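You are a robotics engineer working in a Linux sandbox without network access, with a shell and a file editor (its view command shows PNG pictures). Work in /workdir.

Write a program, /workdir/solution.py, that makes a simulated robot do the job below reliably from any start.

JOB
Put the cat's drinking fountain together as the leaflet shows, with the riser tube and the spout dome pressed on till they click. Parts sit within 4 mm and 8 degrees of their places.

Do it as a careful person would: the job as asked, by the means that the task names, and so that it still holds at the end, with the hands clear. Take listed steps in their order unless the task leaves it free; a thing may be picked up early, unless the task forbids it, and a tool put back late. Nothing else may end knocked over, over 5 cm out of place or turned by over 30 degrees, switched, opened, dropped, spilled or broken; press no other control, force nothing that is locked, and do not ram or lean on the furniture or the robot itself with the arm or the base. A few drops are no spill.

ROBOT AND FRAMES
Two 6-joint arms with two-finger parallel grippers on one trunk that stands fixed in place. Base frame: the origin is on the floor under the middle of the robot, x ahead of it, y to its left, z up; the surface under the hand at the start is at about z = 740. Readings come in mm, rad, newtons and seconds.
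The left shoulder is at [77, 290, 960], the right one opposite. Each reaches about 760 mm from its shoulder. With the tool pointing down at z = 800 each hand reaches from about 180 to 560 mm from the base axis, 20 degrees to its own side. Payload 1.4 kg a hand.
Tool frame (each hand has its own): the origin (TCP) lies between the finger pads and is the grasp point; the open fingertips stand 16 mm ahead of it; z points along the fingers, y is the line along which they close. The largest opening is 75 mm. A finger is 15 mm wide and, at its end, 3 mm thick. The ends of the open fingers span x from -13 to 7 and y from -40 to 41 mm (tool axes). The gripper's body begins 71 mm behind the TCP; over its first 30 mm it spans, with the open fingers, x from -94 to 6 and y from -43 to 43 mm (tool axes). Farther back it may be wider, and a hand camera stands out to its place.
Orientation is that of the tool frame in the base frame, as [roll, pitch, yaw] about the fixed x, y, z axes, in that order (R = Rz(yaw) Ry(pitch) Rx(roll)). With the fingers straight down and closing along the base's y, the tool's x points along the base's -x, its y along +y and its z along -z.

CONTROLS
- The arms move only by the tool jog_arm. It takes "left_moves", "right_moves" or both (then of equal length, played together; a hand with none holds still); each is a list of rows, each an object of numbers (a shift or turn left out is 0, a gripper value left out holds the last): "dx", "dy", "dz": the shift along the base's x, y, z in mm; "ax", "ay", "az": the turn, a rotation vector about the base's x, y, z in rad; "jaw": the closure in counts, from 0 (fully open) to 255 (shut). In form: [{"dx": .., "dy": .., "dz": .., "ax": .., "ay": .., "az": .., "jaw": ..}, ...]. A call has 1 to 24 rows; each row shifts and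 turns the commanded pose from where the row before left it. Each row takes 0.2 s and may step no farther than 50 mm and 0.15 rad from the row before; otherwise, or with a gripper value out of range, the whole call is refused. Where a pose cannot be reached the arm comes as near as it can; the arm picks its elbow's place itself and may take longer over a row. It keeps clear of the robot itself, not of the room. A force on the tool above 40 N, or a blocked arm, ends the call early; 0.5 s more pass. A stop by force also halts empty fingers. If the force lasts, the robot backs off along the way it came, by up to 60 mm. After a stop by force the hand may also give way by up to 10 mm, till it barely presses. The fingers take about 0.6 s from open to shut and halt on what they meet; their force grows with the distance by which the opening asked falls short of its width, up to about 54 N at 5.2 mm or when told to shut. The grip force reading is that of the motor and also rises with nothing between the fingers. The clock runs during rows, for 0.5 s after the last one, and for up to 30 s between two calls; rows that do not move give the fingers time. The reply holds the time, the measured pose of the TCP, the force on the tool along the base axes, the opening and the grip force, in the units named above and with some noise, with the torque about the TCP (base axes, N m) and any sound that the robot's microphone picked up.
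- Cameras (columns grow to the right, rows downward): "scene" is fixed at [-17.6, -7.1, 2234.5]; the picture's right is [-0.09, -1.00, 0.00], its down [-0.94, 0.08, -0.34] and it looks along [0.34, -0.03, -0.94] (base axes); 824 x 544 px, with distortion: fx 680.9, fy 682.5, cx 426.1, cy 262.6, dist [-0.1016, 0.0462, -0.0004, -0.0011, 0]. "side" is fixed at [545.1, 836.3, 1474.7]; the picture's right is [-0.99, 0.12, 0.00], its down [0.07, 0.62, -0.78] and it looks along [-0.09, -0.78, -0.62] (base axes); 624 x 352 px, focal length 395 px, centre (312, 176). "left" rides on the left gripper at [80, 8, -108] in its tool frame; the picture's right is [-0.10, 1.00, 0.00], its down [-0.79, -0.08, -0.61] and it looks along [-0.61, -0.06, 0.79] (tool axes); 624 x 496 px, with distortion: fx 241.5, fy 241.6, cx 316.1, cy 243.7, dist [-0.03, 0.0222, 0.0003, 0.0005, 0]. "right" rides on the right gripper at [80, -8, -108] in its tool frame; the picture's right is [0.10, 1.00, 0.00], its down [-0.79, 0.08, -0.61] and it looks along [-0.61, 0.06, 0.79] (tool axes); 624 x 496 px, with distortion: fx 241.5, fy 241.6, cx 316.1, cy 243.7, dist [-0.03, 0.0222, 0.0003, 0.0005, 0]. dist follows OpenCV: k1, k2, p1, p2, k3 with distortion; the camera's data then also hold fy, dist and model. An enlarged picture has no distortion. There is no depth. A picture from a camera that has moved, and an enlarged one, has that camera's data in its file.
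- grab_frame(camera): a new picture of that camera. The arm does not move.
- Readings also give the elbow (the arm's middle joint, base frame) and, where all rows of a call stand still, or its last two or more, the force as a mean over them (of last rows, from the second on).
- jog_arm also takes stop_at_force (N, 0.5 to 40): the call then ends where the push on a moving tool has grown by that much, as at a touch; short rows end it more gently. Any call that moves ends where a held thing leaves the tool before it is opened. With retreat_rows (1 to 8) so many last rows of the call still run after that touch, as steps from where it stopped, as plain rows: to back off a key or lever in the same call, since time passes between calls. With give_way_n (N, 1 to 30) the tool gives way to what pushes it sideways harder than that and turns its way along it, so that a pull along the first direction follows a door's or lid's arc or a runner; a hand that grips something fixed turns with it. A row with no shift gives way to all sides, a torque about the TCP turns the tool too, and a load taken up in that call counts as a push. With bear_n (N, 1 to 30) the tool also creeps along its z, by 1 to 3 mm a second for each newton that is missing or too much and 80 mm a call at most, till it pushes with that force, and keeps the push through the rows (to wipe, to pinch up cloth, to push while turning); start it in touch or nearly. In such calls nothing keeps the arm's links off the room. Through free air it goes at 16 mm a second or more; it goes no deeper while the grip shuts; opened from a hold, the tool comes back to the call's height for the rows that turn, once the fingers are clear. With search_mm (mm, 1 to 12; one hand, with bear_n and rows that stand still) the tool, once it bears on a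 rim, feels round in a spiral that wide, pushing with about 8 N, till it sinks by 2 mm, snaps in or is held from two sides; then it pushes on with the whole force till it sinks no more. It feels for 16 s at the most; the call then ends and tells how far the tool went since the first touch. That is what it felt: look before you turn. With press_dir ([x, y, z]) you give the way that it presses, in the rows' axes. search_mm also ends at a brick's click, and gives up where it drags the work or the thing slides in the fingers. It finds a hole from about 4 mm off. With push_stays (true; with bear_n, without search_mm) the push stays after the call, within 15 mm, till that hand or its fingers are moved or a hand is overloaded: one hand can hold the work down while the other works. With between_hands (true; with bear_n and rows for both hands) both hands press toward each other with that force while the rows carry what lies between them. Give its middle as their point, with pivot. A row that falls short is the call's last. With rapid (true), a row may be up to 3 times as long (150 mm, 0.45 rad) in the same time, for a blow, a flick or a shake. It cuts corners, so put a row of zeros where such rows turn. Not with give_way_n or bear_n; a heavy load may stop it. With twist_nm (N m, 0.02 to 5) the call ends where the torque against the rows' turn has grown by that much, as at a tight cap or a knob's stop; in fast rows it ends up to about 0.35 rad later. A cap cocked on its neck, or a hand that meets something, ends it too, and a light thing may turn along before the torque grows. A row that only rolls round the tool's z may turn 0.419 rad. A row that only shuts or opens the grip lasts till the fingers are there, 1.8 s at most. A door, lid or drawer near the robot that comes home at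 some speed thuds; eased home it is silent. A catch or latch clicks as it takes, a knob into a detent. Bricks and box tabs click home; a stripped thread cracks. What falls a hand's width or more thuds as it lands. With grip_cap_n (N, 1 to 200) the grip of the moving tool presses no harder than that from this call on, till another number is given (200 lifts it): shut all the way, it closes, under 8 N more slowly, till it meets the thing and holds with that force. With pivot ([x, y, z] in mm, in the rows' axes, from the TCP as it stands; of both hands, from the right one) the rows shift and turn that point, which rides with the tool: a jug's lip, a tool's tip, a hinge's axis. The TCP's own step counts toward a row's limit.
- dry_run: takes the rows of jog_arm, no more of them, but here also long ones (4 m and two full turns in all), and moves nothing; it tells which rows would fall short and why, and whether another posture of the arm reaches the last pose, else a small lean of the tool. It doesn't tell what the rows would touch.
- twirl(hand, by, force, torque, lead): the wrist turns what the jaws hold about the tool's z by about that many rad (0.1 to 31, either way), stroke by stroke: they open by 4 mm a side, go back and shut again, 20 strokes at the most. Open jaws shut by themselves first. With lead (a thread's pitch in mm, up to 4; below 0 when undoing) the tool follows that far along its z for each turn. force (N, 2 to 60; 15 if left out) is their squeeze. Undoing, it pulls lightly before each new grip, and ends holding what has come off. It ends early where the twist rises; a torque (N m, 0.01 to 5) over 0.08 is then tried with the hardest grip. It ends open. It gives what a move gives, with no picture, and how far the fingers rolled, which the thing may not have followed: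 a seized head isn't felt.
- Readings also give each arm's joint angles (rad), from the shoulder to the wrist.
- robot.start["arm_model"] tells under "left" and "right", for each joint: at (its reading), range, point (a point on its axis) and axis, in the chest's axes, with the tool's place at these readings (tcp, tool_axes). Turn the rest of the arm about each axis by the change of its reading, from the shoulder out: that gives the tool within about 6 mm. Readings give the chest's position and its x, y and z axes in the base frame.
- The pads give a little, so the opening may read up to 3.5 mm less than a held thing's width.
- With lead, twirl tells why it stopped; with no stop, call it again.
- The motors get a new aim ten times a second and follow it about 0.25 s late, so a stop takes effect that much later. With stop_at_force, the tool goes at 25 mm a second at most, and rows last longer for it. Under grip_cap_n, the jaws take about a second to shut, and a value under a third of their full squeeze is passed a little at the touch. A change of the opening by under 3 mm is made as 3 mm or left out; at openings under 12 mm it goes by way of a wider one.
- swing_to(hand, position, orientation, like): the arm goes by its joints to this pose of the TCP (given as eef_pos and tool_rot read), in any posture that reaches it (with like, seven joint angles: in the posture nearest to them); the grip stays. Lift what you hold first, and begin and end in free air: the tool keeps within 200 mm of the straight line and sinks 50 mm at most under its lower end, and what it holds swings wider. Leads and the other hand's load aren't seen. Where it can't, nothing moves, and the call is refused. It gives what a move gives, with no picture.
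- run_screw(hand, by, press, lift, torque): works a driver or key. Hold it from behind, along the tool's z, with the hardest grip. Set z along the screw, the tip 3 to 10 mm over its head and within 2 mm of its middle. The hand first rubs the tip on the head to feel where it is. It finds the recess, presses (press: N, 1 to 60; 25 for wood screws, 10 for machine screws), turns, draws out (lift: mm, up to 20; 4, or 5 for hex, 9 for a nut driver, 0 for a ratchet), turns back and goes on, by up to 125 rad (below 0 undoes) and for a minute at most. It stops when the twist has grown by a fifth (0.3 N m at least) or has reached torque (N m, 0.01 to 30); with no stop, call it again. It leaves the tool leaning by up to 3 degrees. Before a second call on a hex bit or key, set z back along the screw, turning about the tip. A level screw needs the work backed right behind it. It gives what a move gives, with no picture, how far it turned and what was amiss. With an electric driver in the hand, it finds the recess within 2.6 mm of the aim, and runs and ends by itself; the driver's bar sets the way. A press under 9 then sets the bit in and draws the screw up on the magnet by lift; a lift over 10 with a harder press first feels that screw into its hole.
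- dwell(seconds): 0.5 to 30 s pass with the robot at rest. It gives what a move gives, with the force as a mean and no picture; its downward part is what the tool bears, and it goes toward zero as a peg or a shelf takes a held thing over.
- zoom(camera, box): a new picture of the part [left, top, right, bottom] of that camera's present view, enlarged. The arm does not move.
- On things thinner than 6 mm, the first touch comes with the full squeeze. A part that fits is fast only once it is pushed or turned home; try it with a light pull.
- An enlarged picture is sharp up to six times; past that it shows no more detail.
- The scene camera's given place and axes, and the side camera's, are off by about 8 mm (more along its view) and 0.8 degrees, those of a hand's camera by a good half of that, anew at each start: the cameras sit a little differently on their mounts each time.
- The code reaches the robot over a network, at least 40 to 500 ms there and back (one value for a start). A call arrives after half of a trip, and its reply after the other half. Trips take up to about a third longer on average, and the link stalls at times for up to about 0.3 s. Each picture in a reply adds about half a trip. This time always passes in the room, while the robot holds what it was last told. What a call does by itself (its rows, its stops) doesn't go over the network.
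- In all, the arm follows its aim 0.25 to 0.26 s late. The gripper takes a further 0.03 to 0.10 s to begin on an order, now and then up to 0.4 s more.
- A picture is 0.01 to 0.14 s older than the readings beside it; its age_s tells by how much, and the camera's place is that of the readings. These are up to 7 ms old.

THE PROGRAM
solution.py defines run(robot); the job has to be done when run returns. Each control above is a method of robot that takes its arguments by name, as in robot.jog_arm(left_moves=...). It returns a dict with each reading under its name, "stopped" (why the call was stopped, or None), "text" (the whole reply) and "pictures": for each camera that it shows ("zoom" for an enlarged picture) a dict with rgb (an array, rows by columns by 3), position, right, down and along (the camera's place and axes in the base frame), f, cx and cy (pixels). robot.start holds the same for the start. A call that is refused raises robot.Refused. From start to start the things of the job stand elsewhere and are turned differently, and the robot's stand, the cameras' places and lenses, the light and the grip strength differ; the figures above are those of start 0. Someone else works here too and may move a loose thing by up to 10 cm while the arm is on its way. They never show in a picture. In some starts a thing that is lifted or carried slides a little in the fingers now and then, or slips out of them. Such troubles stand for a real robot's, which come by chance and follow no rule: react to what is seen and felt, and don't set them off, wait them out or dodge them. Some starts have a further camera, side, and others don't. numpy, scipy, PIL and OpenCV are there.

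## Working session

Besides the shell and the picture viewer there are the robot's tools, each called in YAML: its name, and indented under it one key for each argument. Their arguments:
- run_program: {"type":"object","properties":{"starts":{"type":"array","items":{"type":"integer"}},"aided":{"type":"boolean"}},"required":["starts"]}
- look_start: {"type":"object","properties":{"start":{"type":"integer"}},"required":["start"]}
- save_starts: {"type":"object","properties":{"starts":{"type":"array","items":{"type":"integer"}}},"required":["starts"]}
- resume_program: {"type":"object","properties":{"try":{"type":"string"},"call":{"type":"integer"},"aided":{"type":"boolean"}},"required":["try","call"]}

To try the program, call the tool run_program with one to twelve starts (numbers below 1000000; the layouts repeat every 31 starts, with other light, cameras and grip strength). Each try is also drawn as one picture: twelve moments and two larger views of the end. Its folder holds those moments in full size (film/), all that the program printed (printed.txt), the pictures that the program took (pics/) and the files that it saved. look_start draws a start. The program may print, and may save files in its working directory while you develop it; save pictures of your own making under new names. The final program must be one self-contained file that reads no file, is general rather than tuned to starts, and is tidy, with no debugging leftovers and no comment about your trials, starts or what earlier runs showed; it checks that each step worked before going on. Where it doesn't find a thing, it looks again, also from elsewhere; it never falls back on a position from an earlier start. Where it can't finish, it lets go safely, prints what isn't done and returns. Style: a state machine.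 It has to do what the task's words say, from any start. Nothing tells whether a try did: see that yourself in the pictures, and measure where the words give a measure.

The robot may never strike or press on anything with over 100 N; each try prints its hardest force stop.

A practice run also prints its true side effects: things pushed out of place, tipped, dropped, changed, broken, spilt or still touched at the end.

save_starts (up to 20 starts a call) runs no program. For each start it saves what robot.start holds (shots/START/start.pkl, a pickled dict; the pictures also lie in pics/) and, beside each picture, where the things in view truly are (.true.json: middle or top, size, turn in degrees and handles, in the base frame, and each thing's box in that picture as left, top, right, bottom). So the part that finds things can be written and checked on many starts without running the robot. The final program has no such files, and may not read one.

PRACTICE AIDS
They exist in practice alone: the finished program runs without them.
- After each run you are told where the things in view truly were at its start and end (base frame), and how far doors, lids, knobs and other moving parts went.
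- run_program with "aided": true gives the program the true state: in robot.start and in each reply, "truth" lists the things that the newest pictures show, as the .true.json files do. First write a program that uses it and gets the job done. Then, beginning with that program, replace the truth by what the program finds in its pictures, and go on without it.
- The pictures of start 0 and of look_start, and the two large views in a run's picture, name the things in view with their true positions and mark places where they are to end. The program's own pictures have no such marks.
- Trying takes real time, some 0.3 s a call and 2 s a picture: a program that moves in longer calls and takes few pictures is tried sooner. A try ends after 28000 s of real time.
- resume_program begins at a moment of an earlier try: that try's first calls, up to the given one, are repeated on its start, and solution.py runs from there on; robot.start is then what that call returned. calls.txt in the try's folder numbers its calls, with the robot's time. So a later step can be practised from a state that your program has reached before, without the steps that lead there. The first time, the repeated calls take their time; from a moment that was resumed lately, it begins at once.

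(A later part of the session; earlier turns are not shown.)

```bash
cd /workdir; cat dev/p1*.py dev/p2*.py dev/p3*.py
```

```text
import collections
import copy
import itertools

import cv2
import numpy as np
from scipy.spatial import ConvexHull
from scipy.spatial.transform import Rotation

# ---------------------------------------------------------------- poses (4 x 4 matrices, mm)


def turn(axis, angle):
    """The pose that turns by angle (rad) about the axis 'x', 'y' or 'z'."""
    pose = np.eye(4)
    i, j = {'x': (1, 2), 'y': (2, 0), 'z': (0, 1)}[axis]
    pose[i, i] = pose[j, j] = np.cos(angle)
    pose[j, i] = np.sin(angle)
    pose[i, j] = -np.sin(angle)
    return pose


def shift(x=0.0, y=0.0, z=0.0):
    pose = np.eye(4)
    pose[:3, 3] = x, y, z
    return pose


def flat(x, y, z, yaw):
    return shift(x, y, z) @ turn('z', yaw)


def inv(pose):
    out = np.eye(4)
    out[:3, :3] = pose[:3, :3].T
    out[:3, 3] = -pose[:3, :3].T @ pose[:3, 3]
    return out


def apply(pose, points):
    return np.asarray(points, float) @ pose[:3, :3].T + pose[:3, 3]


def nudge(pose, step):
    """Shifts a pose by step[:3] and turns it about its own origin by step[3:], in outer axes."""
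    out = pose.copy()
    out[:3, :3] = cv2.Rodrigues(np.asarray(step[3:], float))[0] @ pose[:3, :3]
    out[:3, 3] += step[:3]
    return out


def between(start, end):
    """The step that nudges start to end."""
    spin = Rotation.from_matrix(end[:3, :3] @ start[:3, :3].T).as_rotvec()
    return np.r_[end[:3, 3] - start[:3, 3], spin]


def yaw_of(pose):
    return np.arctan2(pose[1, 0] - pose[0, 1], pose[0, 0] + pose[1, 1])


def lean_of(pose):
    return np.arccos(np.clip(pose[2, 2], -1, 1))


def wrap(angle, period=2 * np.pi):
    return (angle + period / 2) % period - period / 2


def norm(vectors, axis=-1):
    return np.linalg.norm(vectors, axis=axis)


rad = np.radians
deg = np.degrees

# ---------------------------------------------------------------- shapes


def loft(rings, at=(0, 0), arc=3, caps=(True, True)):
    """Triangles through rounded rectangles (half x, half y, corner radius, z), given from the
    bottom round the outside to the top; caps says which ends are closed."""
    loops = []
    for half_x, half_y, radius, z in rings:
        loop = []
        for k, (sx, sy) in enumerate(((1, 1), (-1, 1), (-1, -1), (1, -1))):
            for a in (k + np.linspace(0, 1, arc)) * np.pi / 2:
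                loop.append((at[0] + sx * (half_x - radius) + radius * np.cos(a),
                             at[1] + sy * (half_y - radius) + radius * np.sin(a), z))
        loops.append(np.array(loop))
    if caps[0]:
        loops.insert(0, np.tile([*at, rings[0][3]], (4 * arc, 1)))
    if caps[1]:
        loops.append(np.tile([*at, rings[-1][3]], (4 * arc, 1)))
    return skin(loops)


def skin(loops):
    faces = []
    for low, high in zip(loops, loops[1:]):
        low_next, high_next = np.roll(low, -1, 0), np.roll(high, -1, 0)
        faces += [np.stack([low, low_next, high_next], 1), np.stack([low, high_next, high], 1)]
    faces = np.concatenate(faces)
    return faces[norm(np.cross(faces[:, 1] - faces[:, 0], faces[:, 2] - faces[:, 0])) > 1e-6]


def ridge(half_x, half_y, low, high, at=(0, 0)):
    return loft([(half_x, half_y, 0, low), (half_x, half_y, 0, high)], at, 1, (False, True))


def soft_block(half_x, half_y, high, radius):
    rings = []
    for a in rad([-90, -45, -0.01, 0.01, 45, 90]):
        inset = radius * (1 - np.cos(a))
        z = (high - radius if a > 0 else radius) + radius * np.sin(a)
        rings.append((half_x - inset, half_y - inset, radius - inset, z))
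    return loft(rings)


def lathe(profile, at=(0, 0), caps=(False, False), arc=7):
    return loft([(r, r, r, z) for r, z in profile], at, arc, caps)


def ring_mark(radius, z, at=(0, 0)):
    """A dark disc on a top face."""
    a = np.linspace(0, 2 * np.pi, 24, endpoint=False)
    return np.c_[at[0] + radius * np.cos(a), at[1] + radius * np.sin(a), np.full(24, z)], -1


def box_mark(half_x, half_y, z, at=(0, 0)):
    """A dark rectangle on a top face."""
    signs = np.array([(1, 1), (-1, 1), (-1, -1), (1, -1)])
    return np.c_[signs * (half_x, half_y) + at, np.full(4, z)], -1


def wall_mark(x, half_x, y, low, high, shade):
    """A light (shade 1) or dark (-1) rectangle on a wall that faces -y."""
    return np.array([(x - half_x, y, low), (x + half_x, y, low),
                     (x + half_x, y, high), (x - half_x, y, high)], float), shade


class Shape:
    """A rigid body: its triangles, and points along every line that may show as an edge.
    tint is the mix of red, green and blue in which it stands out from its background."""

    def __init__(self, solids, marks=(), tint=(0, 0, 1), step=3.0):
        self.faces = np.concatenate(solids)
        self.corners = np.unique(self.faces.reshape(-1, 3).round(2), axis=0)
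        lines = []
        for solid in solids:
            normals = np.cross(solid[:, 1] - solid[:, 0], solid[:, 2] - solid[:, 0])
            normals /= norm(normals)[:, None]
            waiting = {}
            for face, normal in zip(solid.round(4) + 0.0, normals):
                for k in range(3):
                    a, b = face[k], face[k - 2]
                    other = waiting.pop((*b, *a), None)
                    if other is None:
                        waiting[(*a, *b)] = normal
                    elif other @ normal < 0.9995 and np.cross(normal, other) @ (b - a) > 0:
                        sharp = other @ normal < 0.77 and abs(normal[2] - other[2]) > 0.3
                        lines.append((a, b, normal, other, sharp * np.sign(normal[2] - other[2])))
        for mark, shade in marks:
            normal = np.cross(mark[1] - mark[0], mark[2] - mark[1])
            normal /= norm(normal)
            lines += [(a, b, normal, normal, shade) for a, b in zip(mark, np.roll(mark, -1, 0))]
        rows = []
        for a, b, first, second, shade in lines:
            length = norm(b - a)
            count = max(1, int(round(length / step)))
            for k in range(count):
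                rows.append(np.r_[a + (b - a) * (k + 0.5) / count, (b - a) / length, first, second,
                                  shade, length / count])
        rows = np.array(rows)
        self.points, self.along, self.first, self.second = np.split(rows[:, :12], 4, 1)
        self.shade, self.length = rows[:, 12], rows[:, 13]
        self.tint = np.tile(np.float32(tint), (len(rows), 1))

    def squashed(self, scale):
        """A copy of a block that is scaled along its axes."""
        block = copy.copy(self)
        block.faces, block.corners, block.points = self.faces * scale, self.corners * scale, self.points * scale
        return block

    def edges_seen(self, eye):
        """Indices of the edge points that show from eye, which of them are outline, and on which
        side (1 left, -1 right) the body or its lighter face lies."""
        first = np.einsum('ij,ij->i', self.first, eye - self.points) > 0
        second = np.einsum('ij,ij->i', self.second, eye - self.points) > 0
        index = np.flatnonzero((first != second) | ((self.shade != 0) & first))
        index = index[~hidden(self.faces, eye, self.points[index], 0.25)]
        outline = first[index] != second[index]
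        return index, outline, np.where(outline, np.where(first[index], 1, -1), self.shade[index])


def hidden(faces, eye, points, slack):
    """Which of the points lie more than slack behind one of the triangles, as seen from eye."""
    faces = faces - eye
    normals = np.cross(faces[:, 1] - faces[:, 0], faces[:, 2] - faces[:, 0])
    offsets = np.einsum('ij,ij->i', normals, faces[:, 0])
    front = offsets < 0
    faces, planes = faces[front], normals[front] / offsets[front, None]
    rays = points - eye
    rays = (rays * (1 - slack / norm(rays))[:, None]).astype(np.float32)
    hit = rays @ planes.T.astype(np.float32) > 1
    for k in range(3):
        hit &= rays @ np.cross(faces[:, k], faces[:, k - 2]).T.astype(np.float32) <= 0
    return hit.any(1)


# ---------------------------------------------------------------- the parts
# Each frame has its origin in the middle of the underside; +y points to the riser's side.

TABLE = 740.0
AXIS_Y = 36.0
GREY, DARK, BLUE = (0, 0, 1), (-0.7, -0.3, 0), (-0.7, 0, 0.7)


def tray(half_x, half_y, radius, low, high, wall, floor, closed=True):
    return loft([(half_x, half_y, radius, low), (half_x, half_y, radius, high),
                 (half_x - wall, half_y - wall, radius - wall, high),
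                 (half_x - wall, half_y - wall, radius - wall, floor)], arc=5, caps=(closed, True))


def collar(radius, low, high):
    return lathe([(radius, low), (radius, high), (8.8, high), (8.8, low)], (0, AXIS_Y))


def make_shapes():
    wall = [(2.9, 0), (1.45, 0.39), (0.39, 1.45), (0, 2.9)]
    wall += [(1.5 - 1.5 * np.cos(a), 83.5 + 1.5 * np.sin(a)) for a in np.linspace(0, np.pi, 7)] + [(3, 4)]
    tank = [loft([(85 - inset, 75 - inset, 7.8 - inset, z) for inset, z in wall], arc=5)]
    tank += [ridge(1.4, 34.7, 4, 12.2, (s * 24.2, 14.75)) for s in (-1, 1)]
    tank += [ridge(24, 1.4, 4, 12.2, (0, y)) for y in (-18.6, 7.8, 48.1)]
    tank += [ridge(4, 2.6, 4, 53.8, (s * 79, t * 50)) for s in (-1, 1) for t in (-1, 1)]
    deck = [tray(80.5, 70.5, 5, 0, 9, 3, 3), collar(14, 3, 24)]
    deck += [ridge(37.2, 1.3, 3, 8.3, (0, -28 + s * 25.2)) for s in (-1, 1)]
    deck += [ridge(1.3, 15.1, 3, 8.3, (s * 47.2, -28)) for s in (-1, 1)]
    dome = lathe([(12.3, 0), (12.3, 16), (25, 16.01), (25, 24.8), (16, 31.5), (6, 34)], caps=(True, True), arc=9)
    board = loft([(210, 1, 0, z) for z in np.linspace(0, 300, 16)], arc=1)
    return {
        'tank': Shape(tank),
        'pump': Shape([soft_block(22, 18, 34, 1.7), lathe([(5, 34), (5, 43.6), (4, 46)], (0, 8), (False, True))],
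                      [wall_mark(k * 5.05, 1.3, -18, 10, 27, 1) for k in range(-3, 4)], DARK, 2.0),
        'foam': Shape([soft_block(22, 11, 30, 1.5)], (), (0.3, 0.6, -0.7), 2.0),
        'cover': Shape([loft([(29, 38, 1.2, 0), (29, 38, 1.2, 40)])], [ring_mark(8.75, 40, (0, 21.25))],
                       (-0.7, 0.7, 0.2), 2.0),
        'riser': Shape([lathe([(5.3, 0), (8, 0), (8, 85), (5.3, 85), (5.3, 0.01)])], (), BLUE, 2.0),
        'deck': Shape(deck),
        'filter': Shape([soft_block(45, 23, 18, 1.0)],
                        [box_mark(12.5, 17.9, 18.5, (k * 28, 0)) for k in (-1, 0, 1)], GREY, 2.0),
        'plate': Shape([tray(85, 75, 8, 6, 16, 3, 9, False), collar(16, 9, 27)],
                       [box_mark(1.5, 15, 9.2, (k * 8.75, -40)) for k in range(-4, 5)]),
        'dome': Shape([dome], [ring_mark(3.5, 34)], BLUE, 2.0),
        'stand': Shape([soft_block(65, 25, 8, 1.2), lathe([(7.6, 8), (7.6, 18)], (40, 0), (False, True))],
                       (), (-0.3, 0, 0.7)),
        'leaflet': Shape([apply(shift(0, -95.5) @ turn('x', rad(-28)), board)], (), GREY, 6.0),
    }


SHAPES = make_shapes()

# The leaflet's steps, each with its part's place in the tank's frame.
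PLACES = {'pump': shift(0, 28, 4), 'foam': shift(0, -5.5, 4), 'cover': shift(0, 14.75, 4),
          'riser': shift(0, AXIS_Y, 38), 'deck': shift(0, 0, 54), 'filter': shift(0, -28, 57),
          'plate': shift(0, 0, 79), 'dome': shift(0, AXIS_Y, 108)}

# ---------------------------------------------------------------- the hand
# Cross-sections of a finger in the tool's frame: z, x from, x to, y from, y to.
FINGER = np.array([(-62, -92, 7.7, 2.5, 24), (-54, -80, 7.7, 2.2, 22.6), (-40, -56, 7, 1.4, 17.8),
                   (-20, -37.2, 7.4, 1.1, 8.3), (0, -19.3, 5.2, 0, 5.4), (10, -11.2, 6, 0, 3.3),
                   (16, -5.6, 5, 0, 2.6)])
TIP = 16.0
WIDEST = 75.0


def finger_solids(opening, fat=0.0):
    solids = []
    for side in (1, -1):
        loops = []
        for z, x0, x1, y0, y1 in FINGER:
            x0, x1, y0, y1 = x0 - fat, x1 + fat, y0 + opening / 2 - fat, y1 + opening / 2 + fat
            loop = np.array([(x1, y0, z), (x1, y1, z), (x0, y1 - 0.1 * (y1 - y0), z), (x0, y0, z)])
            loops.append(((loop + (0, 0, fat)) * (1, side, 1))[::side])
        solids.append(skin([np.tile(loops[0].mean(0), (4, 1)), *loops, np.tile(loops[-1].mean(0), (4, 1))]))
    return solids


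HAND_BODY = loft([(53, 70, 0, -100), (53, 70, 0, -57)], (-43, 0), 1)
HAND_WRIST = loft([(45, 45, 0, -250), (45, 45, 0, -100)], (-44, 0), 1)
HAND_CAMERA = loft([(55, 24, 0, -145), (55, 24, 0, -100)], (58, 0), 1)
LINK = loft([(45, 42, 0, -50), (45, 42, 0, 290)], arc=1)
TRUNK = loft([(140, 400, 0, 850), (140, 400, 0, 930)], arc=1)


def hand_faces(opening):
    return np.concatenate([*finger_solids(opening, 0.9), HAND_BODY, HAND_WRIST, HAND_CAMERA])
```

```bash
cd /workdir; cat dev/p4*.py dev/p5*.py
```

```text
# ---------------------------------------------------------------- fitting shapes to pictures


class View:
    """A picture without distortion, and the pose of its camera."""

    def __init__(self, picture, pose=None):
        self.rgb = np.ascontiguousarray(picture['rgb'])
        self.focal = float(picture['f'])
        self.centre = np.array([picture['cx'], picture['cy']], float) - 0.5
        self.size = np.array(self.rgb.shape[1::-1])
        if picture.get('dist') is not None:
            lens = np.array([[self.focal, 0, self.centre[0]],
                             [0, picture.get('fy', self.focal), self.centre[1]], [0, 0, 1]])
            ideal = lens.copy()
            ideal[1, 1] = self.focal
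            self.rgb = cv2.undistort(self.rgb, lens, np.array(picture['dist'], float), None, ideal)
        self.pose = camera_pose(picture) if pose is None else pose
        self.levels = [cv2.GaussianBlur(self.rgb.astype(np.float32), (0, 0), 0.6)]
        self.maps = {}

    @property
    def eye(self):
        return self.pose[:3, 3]

    def level(self, k):
        while len(self.levels) <= k:
            self.levels.append(cv2.pyrDown(self.levels[-1]))
        return self.levels[k]

    def project(self, points):
        seen = apply(inv(self.pose), points)
        return seen[..., :2] / np.maximum(seen[..., 2:], 1.0) * self.focal + self.centre

    def on_level(self, pixels, z):
        """Where the rays through these pixels meet the level plane at height z."""
        pixels = np.asarray(pixels, float)
        rays = np.concatenate([(pixels - self.centre) / self.focal, np.ones_like(pixels[..., :1])], -1)
        rays = rays @ self.pose[:3, :3].T
        return self.eye + rays * (z - self.eye[2]) / np.minimum(rays[..., 2:], -1e-3)

    def contains(self, pixels, margin=3):
        return ((pixels > margin) & (pixels < self.size - 1 - margin)).all(-1)

    def sample(self, pixels, level=0):
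        pixels = (pixels / 2 ** level).astype(np.float32)
        return cv2.remap(self.level(level), pixels[..., 0], pixels[..., 1], cv2.INTER_LINEAR,
                         borderMode=cv2.BORDER_REPLICATE)


def camera_pose(picture):
    pose = shift(*picture['position'])
    axes = np.array([picture['right'], picture['down'], picture['along']], float).T
    pose[:3, :3] = Rotation.from_matrix(axes).as_matrix()
    return pose


class Edges:
    """The edge points of a shape that show in a view, with the triangles of screen in the way."""

    def __init__(self, view, shape, pose, screen=None, most=700):
        index, outline, side = shape.edges_seen(apply(inv(pose), view.eye))
        world = apply(pose, shape.points[index])
        keep = view.contains(view.project(world))
        if screen is not None:
            keep[keep] = ~hidden(screen, view.eye, world[keep], 0.6)
        self.share = shape.length[index[keep]].sum() / max(shape.length[index].sum(), 1e-6)
        keep = np.flatnonzero(keep)
        if len(keep) > most:
            keep = keep[np.linspace(0, len(keep) - 1, most).astype(int)]
        self.view, self.index, self.outline = view, index[keep], outline[keep]
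        self.points = shape.points[self.index]
        self.along = shape.along[self.index] * -side[keep, None]
        self.tint = np.where(self.outline[:, None], shape.tint[self.index], np.float32(1 / 3))
        self.weight = np.minimum(shape.length[self.index] / 2.5, 1)

    def place(self, pose):
        """Pixels of the points, and the unit normals of their edges, toward the lighter side."""
        pixels = self.view.project(apply(pose, self.points))
        ahead = self.view.project(apply(pose, self.points + 0.1 * self.along)) - pixels
        ahead /= np.maximum(norm(ahead), 1e-9)[:, None]
        return pixels, np.c_[-ahead[:, 1], ahead[:, 0]]

    def contrast(self, pixels, normals, level, reach):
        """The colour step across each edge, at offsets of -reach to reach pixels of that level."""
        across = np.arange(-reach - 1, reach + 2)[None, :, None] * normals[:, None] * 2 ** level
        along = np.c_[normals[:, 1], -normals[:, 0]][:, None] * 1.5 * 2 ** level
        line = sum(self.view.sample(pixels[:, None] + across + k * along, level) for k in (-1, 0, 1))
        change = line[:, 2:] - line[:, :-2]
        expected = np.einsum('ijk,ik->ij', change, self.tint)
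        return np.maximum(expected, 0.2 * norm(change)) / (line.mean((1, 2))[:, None] + 90)

    def slopes(self, pose, normals):
        """How far each edge moves along its normal (pixels) with a nudge of the pose."""
        world = apply(pose, self.points)
        seen = apply(inv(self.view.pose), world)
        grad = np.c_[normals, -np.einsum('ij,ij->i', normals, seen[:, :2]) / seen[:, 2]]
        grad = (grad * (self.view.focal / seen[:, 2:])) @ self.view.pose[:3, :3].T
        return np.c_[grad, np.cross(world - pose[:3, 3], grad)]

    def nearest(self, pose, level, width):
        """For each point: its edge's normal, the offset (pixels) to the picture's edges nearby,
        and how much that offset can be trusted."""
        pixels, normals = self.place(pose)
        reach = int(np.ceil(2.5 * width)) + 1
        step = self.contrast(pixels, normals, level, reach)
        before, here, after = step[:, :-2], step[:, 1:-1], step[:, 2:]
        peak = (here >= before) & (here > after)
        offset = np.arange(1 - reach, reach) + 0.5 * (before - after) / np.minimum(before + after - 2 * here, -1e-6)
        pull = peak * salience(here) * np.exp(-0.5 * (np.clip(offset, -99, 99) / width) ** 2)
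        total = pull.sum(1)
        mean = (pull * offset * peak).sum(1) / np.maximum(total, 1e-9)
        return normals, mean * 2 ** level, total / (total + 0.25) * self.weight

    def match(self, pose, level=0):
        """The share of the edges that the picture shows right where they should be."""
        if len(self.index) < 8:
            return 0.0
        step = self.contrast(*self.place(pose), level, 4)
        near = step[:, 3:6].max(1)
        crest = near >= np.maximum(step[:, 2], step[:, 6])
        return float(np.average(salience(near) * crest, weights=self.weight))


def salience(step):
    return step ** 2 / (step ** 2 + 0.1 ** 2)


class Fit:
    """A fitted pose, how well it matches, how much of the shape showed, and its information matrix."""

    def __init__(self, pose, match=0.0, share=0.0, info=np.zeros((6, 6))):
        self.pose, self.match, self.share, self.info = pose, match, share, info
        self.is_good = match >= 0.4 and share >= 0.12


def spread(mm, degrees):
    """A covariance of a pose from standard deviations, one or three for shift and for turn."""
    return np.diag(np.r_[np.broadcast_to(mm, 3), np.broadcast_to(rad(degrees), 3)] ** 2)


def refine(view, shape, pose, cov, screen=None, prior=None, coarse=2):
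    """Moves pose until the shape's edges lie on the picture's, held to the prior by cov."""
    prior = pose if prior is None else prior
    stiff = np.linalg.inv(cov)
    seen_from = None
    for level, width in [(k, 1.6) for k in range(coarse, -1, -1)] + [(0, 0.9)]:
        eye = apply(inv(pose), view.eye)
        if seen_from is None or norm(eye - seen_from) > 0.01 * norm(eye):
            edges, seen_from = Edges(view, shape, pose, screen, 600), eye
        if len(edges.index) < 8:
            return Fit(pose)
        for _ in range(6):
            normals, offset, trust = edges.nearest(pose, level, width)
            slopes = edges.slopes(pose, normals)
            trust = trust / (2.0 * width * 2 ** level) ** 2
            info = slopes.T @ (slopes * trust[:, None])
            step = np.linalg.solve(info + stiff, slopes.T @ (trust * offset) - stiff @ between(prior, pose))
            pose = nudge(pose, 1.3 * step)
            if np.abs(slopes @ step).max() < 0.1 * 2 ** level:
                break
    return Fit(pose, edges.match(pose), edges.share, info)


def slide(view, shape, pose, reach, screen=None, count=1):
    """The best poses (score, pose) found by sliding the shape across the picture by up to reach mm."""
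    edges = Edges(view, shape, pose, screen, 250)
    if len(edges.index) < 8:
        return []
    scale = view.focal / apply(inv(view.pose) @ pose, edges.points.mean(0))[2]
    pixels, normals = edges.place(pose)
    size = np.ptp(pixels, axis=0).max()
    level = int(np.clip(np.ceil(np.log2(max(min(reach * scale / 25, size / 40), size / 150))), 0, 4))
    span = int(np.clip(reach * scale / 2 ** level, 2, MAP_BORDER - 2))
    bins = np.round(np.arctan2(normals[:, 1], normals[:, 0]) / np.pi * 8).astype(int) % 16
    cells = np.round(pixels / 2 ** level).astype(int) + MAP_BORDER
    score = np.zeros((2 * span + 1, 2 * span + 1), np.float32)
    for (u, v), k, tint, weight in zip(cells, bins, edges.tint.tolist(), edges.weight):
        score += weight * edge_maps(view, level, tuple(tint))[k, v - span:v + span + 1, u - span:u + span + 1]
    score /= edges.weight.sum()
    crests = np.argwhere(score >= cv2.dilate(score, np.ones((5, 5))))
    crests = crests[np.argsort(-score[tuple(crests.T)])[:count]]
    moves = (crests[:, ::-1] - span) * 2 ** level / scale @ view.pose[:3, :2].T
    return [(float(score[v, u]), shift(*move) @ pose) for (v, u), move in zip(crests, moves)]


def locate(view, shape, prior, cov, screen=None):
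    """The best fit of a shape that is expected at prior, give or take cov."""
    stiff = np.linalg.inv(cov)
    reach = 3 * np.sqrt(np.linalg.eigvalsh(cov[:3, :3])[-1])
    fits = [refine(view, shape, prior, cov, screen, prior, coarse) for coarse in (1, 2)]
    if reach > 4:
        found = slide(view, shape, prior, reach, screen, 3)
        fits += [refine(view, shape, pose, cov, screen, prior) for score, pose in found
                 if score > 0.75 * found[0][0]]

    def merit(fit):
        off = between(prior, fit.pose)
        return fit.match - 0.002 * (off @ stiff @ off)

    return max(fits, key=merit)


MAP_BORDER = 80


def edge_maps(view, level, tint):
    """For sixteen directions, how clearly the picture rises in that tint at or beside each pixel."""
    if (level, tint) not in view.maps:
        image = view.level(level)
        mixed = image @ np.float32(tint)
        gx, gy = cv2.Sobel(mixed, -1, 1, 0, scale=0.25), cv2.Sobel(mixed, -1, 0, 1, scale=0.25)
        steep = np.hypot(gx, gy) + 1e-6
        clear = salience(0.7 * steep / (cv2.blur(image.mean(2), (5, 5)) + 30))
        maps = []
        for a in np.arange(16) * np.pi / 8:
            lined = np.maximum((np.float32(np.cos(a)) * gx + np.float32(np.sin(a)) * gy) / steep, 0) ** 8
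            maps.append(np.pad(cv2.GaussianBlur(clear * lined, (0, 0), 0.7), MAP_BORDER))
        view.maps[level, tint] = np.array(maps)
    return view.maps[level, tint]


# ---------------------------------------------------------------- the arms

UPPER, FORE, FORE_BEND, WRIST = 264.0, np.hypot(60, 245), np.arctan2(60, 245), 74.0
WRIST_TO_TCP = np.array([44.0, 0.0, 166.3])
JOINT_LOW = np.array([-2.0, -1.53, FORE_BEND + 0.12, -1.53, -1.53, -2.055])
JOINT_HIGH = np.array([2.0, 2.05, 3.05, 1.53, 1.53, 2.055])
JOINT_PLAY = np.array([0.0045, 0.015, 0.0075, 0.009, 0.0105, 0.007])
JOINT_PACE = np.array([0.07, 0.07, 0.08, 0.08, 0.1, 0.12])
JOINT_STIFFNESS = np.array([70.0, 70.0, 70.0, 14.0, 14.0, 12.0]) * 1000


def forward(root, q):
    fore, hand = q[1] + q[2] - FORE_BEND, q[1] + q[2] + q[3]
    out = 20 + UPPER * np.sin(q[1]) + FORE * np.sin(fore) + WRIST * np.sin(hand)
    up = UPPER * np.cos(q[1]) + FORE * np.cos(fore) + WRIST * np.cos(hand)
    return (flat(*root, q[0]) @ shift(out, 0, up) @ turn('y', hand) @ turn('x', q[4]) @ turn('z', q[5])
            @ shift(*WRIST_TO_TCP))


def inverse(root, poses):
    """Joint angles for any array of tool poses; an arm that falls short is given as straight."""
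    axes = poses[..., :3, :3]
    wrist = poses[..., :3, 3] - axes @ WRIST_TO_TCP - root
    swing = np.arctan2(wrist[..., 1], wrist[..., 0])
    c, s = np.cos(swing)[..., None], np.sin(swing)[..., None]
    ahead, aside = c * axes[..., 0, :] + s * axes[..., 1, :], c * axes[..., 1, :] - s * axes[..., 0, :]
    hand = np.arctan2(ahead[..., 2], axes[..., 2, 2]) % (2 * np.pi)
    out = np.hypot(wrist[..., 0], wrist[..., 1]) - 20 - WRIST * np.sin(hand)
    up = wrist[..., 2] - WRIST * np.cos(hand)
    bend = np.arccos(np.clip((out ** 2 + up ** 2 - UPPER ** 2 - FORE ** 2) / (2 * UPPER * FORE), -1, 1))
    upper = np.arctan2(out, up) - np.arctan2(FORE * np.sin(bend), UPPER + FORE * np.cos(bend))
    return np.stack([swing, upper, bend + FORE_BEND, hand - upper - bend - FORE_BEND,
                     -np.arcsin(np.clip(aside[..., 2], -1, 1)), np.arctan2(aside[..., 0], aside[..., 1])], -1)


def joint_room(q):
    """How far (rad) the nearest joint is from its end; a nearly straight elbow counts as one."""
    return np.minimum(np.minimum(q - JOINT_LOW, JOINT_HIGH - q).min(-1), (q[..., 2] - FORE_BEND - 0.3) / 2)


def pointing(yaw, tilt=0.0):
    """The tool pointing down with its body toward yaw, the fingers swung that way by tilt."""
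    return turn('z', yaw) @ turn('y', np.pi - tilt)


class Arm:
    """One arm. Poses given to it and by it are true ones: the readings put right by the error
    that the hand camera has shown. Commands make up for the play that friction gives each joint."""

    def __init__(self, robot, side):
        self.robot, self.side = robot, side
        self.sign = 1 if side == 'left' else -1
        self.root = np.array(robot.start['arm_model'][side]['point'][0], float) * (1, 1, 0)
        self.root += robot.start['chest position']
        self.error = np.zeros(6)
        self.sag = np.zeros(6)
        self.travel = np.zeros(6)
        self.q, self.snapped, self.aim_is_sure = None, False, True
        self.load = (0.0, np.zeros(3))
        self.note(robot.start)
        self.aim = self.read
        self.mount = inv(self.read) @ camera_pose(robot.start['pictures'][side])

    def note(self, reply):
        read = shift(*reply[self.side + '_eef_pos'])
        read[:3, :3] = Rotation.from_euler('xyz', reply[self.side + '_tool_rot']).as_matrix()
        self.set_reading(read)
        self.opening = reply[self.side + '_opening']
        self.force = np.array(reply[self.side + '_wrist_force'])
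        self.reply = reply
        self.snapped |= any(sound in reply.get('text', '') for sound in ('snap', 'click'))

    def set_reading(self, read):
        q = inverse(self.root, read)
        if self.q is not None:
            self.travel += np.abs(q - self.q)
        self.read, self.q = read, q

    def error_axes(self, swing):
        return np.kron(np.eye(2), turn('z', swing)[:3, :3])

    def true_pose(self, q):
        return nudge(forward(self.root, q), self.error_axes(q[0]) @ self.error)

    @property
    def pose(self):
        return nudge(self.read, self.error_axes(self.q[0]) @ self.error)

    def faces(self):
        """Triangles that roughly cover the arm."""
        upper = flat(*self.root, self.q[0]) @ shift(20) @ turn('y', self.q[1])
        fore = upper @ shift(0, 0, UPPER) @ turn('y', self.q[2] - FORE_BEND)
        return np.concatenate([apply(upper, LINK), apply(fore, LINK), apply(self.pose, hand_faces(self.opening))])

    def joints(self, poses):
        """The joint readings at which the tool truly stands at these poses."""
        wrist = poses[..., :3, 3] - poses[..., :3, :3] @ WRIST_TO_TCP - self.root
        swing = np.arctan2(wrist[..., 1], wrist[..., 0])
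        around = Rotation.from_rotvec(swing.reshape(-1, 1) * (0, 0, 1)).as_matrix().reshape(*swing.shape, 3, 3)
        undo = cv2.Rodrigues(-self.error[3:])[0]
        read = poses.copy()
        read[..., :3, :3] = around @ undo @ np.swapaxes(around, -1, -2) @ poses[..., :3, :3]
        read[..., :3, 3] -= around @ self.error[:3]
        return inverse(self.root, read)

    def send(self, aims, jaw=None, rest=0, **options):
        """Commands these poses, a row or more each. Returns why the arm stopped early, if it did."""
        rows, last = [], self.aim
        for aim in aims:
            step = between(last, aim)
            count = int(max(norm(step[:3]) / 48, norm(step[3:]) / 0.145)) + 1
            rows += [dict(zip(('dx', 'dy', 'dz', 'ax', 'ay', 'az'), (step / count).tolist()))] * count
            last = aim
        rows += [{'dx': 0.0}] * max(rest, not rows)
        if jaw is not None:
            rows[0] = dict(rows[0], jaw=int(round(np.clip(255 * (1 - jaw / WIDEST), 0, 255))))
        for first in range(0, len(rows), 24):
            self.note(self.robot.jog_arm(**{self.side + '_moves': rows[first:first + 24]}, **options))
            if self.reply['stopped']:
                self.aim, self.aim_is_sure = self.read, False
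                return self.reply['stopped']
        self.aim = last
        return None

    def command(self, path, **options):
        """Commands these joint angles, with the lead that the sag and the load call for."""
        path = [np.clip(q + self.bias(q), JOINT_LOW - 0.004, JOINT_HIGH + 0.004) for q in path]
        return self.send([forward(self.root, q) for q in path], **options)

    def bias(self, q):
        weight, point = self.load
        return self.sag + (self.lead_for((0, 0, weight), point, q) if weight else 0)

    def renew_aim(self):
        """After a stop the commanded pose is known only roughly: this sets it anew, in free air."""
        aim = forward(self.root, self.q + self.bias(self.q))
        try:
            self.note(self.robot.swing_to(hand=self.side, position=aim[:3, 3].tolist(),
                                          orientation=Rotation.from_matrix(aim[:3, :3]).as_euler('xyz').tolist(),
                                          like=list(self.reply[self.side + '_joint angles'])))
        except self.robot.Refused:
            return
        self.aim, self.aim_is_sure = aim, not self.reply['stopped']

    def follow(self, path, free=True, **options):
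        """Moves through joint readings, one a row. In free air it learns how far the joints sag."""
        commands, last, way, before = [], self.q, np.zeros(6), self.q
        for q in path:
            moving = np.abs(q - last) > 0.002
            way = np.where(moving, np.sign(q - last), way)
            last = np.where(moving, q, last)
            commands.append(q + way * JOINT_PLAY)
        stopped = self.command(commands, **options)
        if free and not stopped and self.aim_is_sure:
            lag = inverse(self.root, self.aim) - self.q - way * JOINT_PLAY - self.bias(self.q)
            self.sag += 0.45 * (np.abs(self.q - before) > 0.012) * np.clip(lag, -0.02, 0.02)
        return stopped

    def line(self, target, pace, start=None):
        """Joint readings along the straight way to a true pose, gently begun and ended."""
        start = self.pose if start is None else start
        step = between(start, target)
        count = int(max(norm(step[:3]) / pace, norm(step[3:]) / (0.004 * pace)) * 1.25) + 1
        return self.joints(np.array([nudge(start, step * k) for k in eased(count)]))

    def move(self, target, pace=12.0, **options):
        return self.follow(self.line(target, pace), **options)

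    def relax(self, **options):
        """Takes all push off the joints, so that the hand stays where it is."""
        return self.command([self.q], **options)

    def slopes(self, point, q):
        """How a point (tool's frame) answers to each joint."""
        places = [apply(forward(self.root, q + step), point) for step in np.eye(7, 6) * 1e-4]
        return (np.array(places[:6]) - places[6]).T / 1e-4

    def miss(self, target, point=(0, 0, 0)):
        return between(self.pose @ shift(*point), target @ shift(*point))

    def lead_for(self, force, point, q):
        """How far the commands must lead the joints for that force (N) at a point of the tool."""
        return self.slopes(point, q).T @ force / JOINT_STIFFNESS

    def lower(self, target, depth):
        """Goes to a pose, and from there straight down by depth, where it may meet something."""
        return self.follow([*self.line(target, 4), *self.line(shift(0, 0, -depth) @ target, 4, target)], free=False)

    def stir(self, point, aside, radius):
        """Bears down lightly while the wrist draws a spiral, with a point of the tool, about a
        spot that lies aside (x, y) from it."""
        wrist = np.linalg.inv(self.slopes(point, self.q)[:2, 3:5])
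        middle = self.q + self.lead_for((0, 0, -3.0), point, self.q)
        middle += np.r_[0, JOINT_PLAY[1], 0, wrist @ np.clip(aside, -2, 2), 0]
        path = []
        for k in range(23):
            swing = np.array([np.cos(0.9 * k), np.sin(0.9 * k)])
            size = norm(wrist) * 0.7 * radius * (k + 1) / 23 + JOINT_PLAY[3:5] * 1.9
            path.append(middle + np.r_[0, 0, 0, swing * size, 0.012 * np.sin(0.55 * k)])
        return self.command([*path, middle])

    def wriggle(self, target, angle):
        """Bears down toward a pose while it turns to and fro about the upright, ever wider."""
        turns = [angle * (k + 4) / 26 * np.sin(0.7 * k) for k in range(23)] + [0]
        return self.follow(self.joints(np.array([nudge(target, np.r_[np.zeros(5), a]) for a in turns])), free=False)

    def press(self, point):
        """Presses straight down with a point of the tool, ever harder, till something snaps or the
        command leads by as much as the robot allows."""
        for force in range(4, 33, 2):
            lead = self.lead_for((0, 0, -force), point, self.q)
            if lead[1] > 0.175 or self.command([self.q + lead], rest=2) or self.snapped:
                break
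        return self.command([self.q + lead * k for k in (0.6, 0.3, 0.1)])


def eased(count):
    """Fractions of a way, one a row, that start and end slowly."""
    speed = np.minimum(np.minimum(np.arange(1, count + 1), np.arange(count, 0, -1)), 2.5)
    return np.cumsum(speed) / speed.sum()
```

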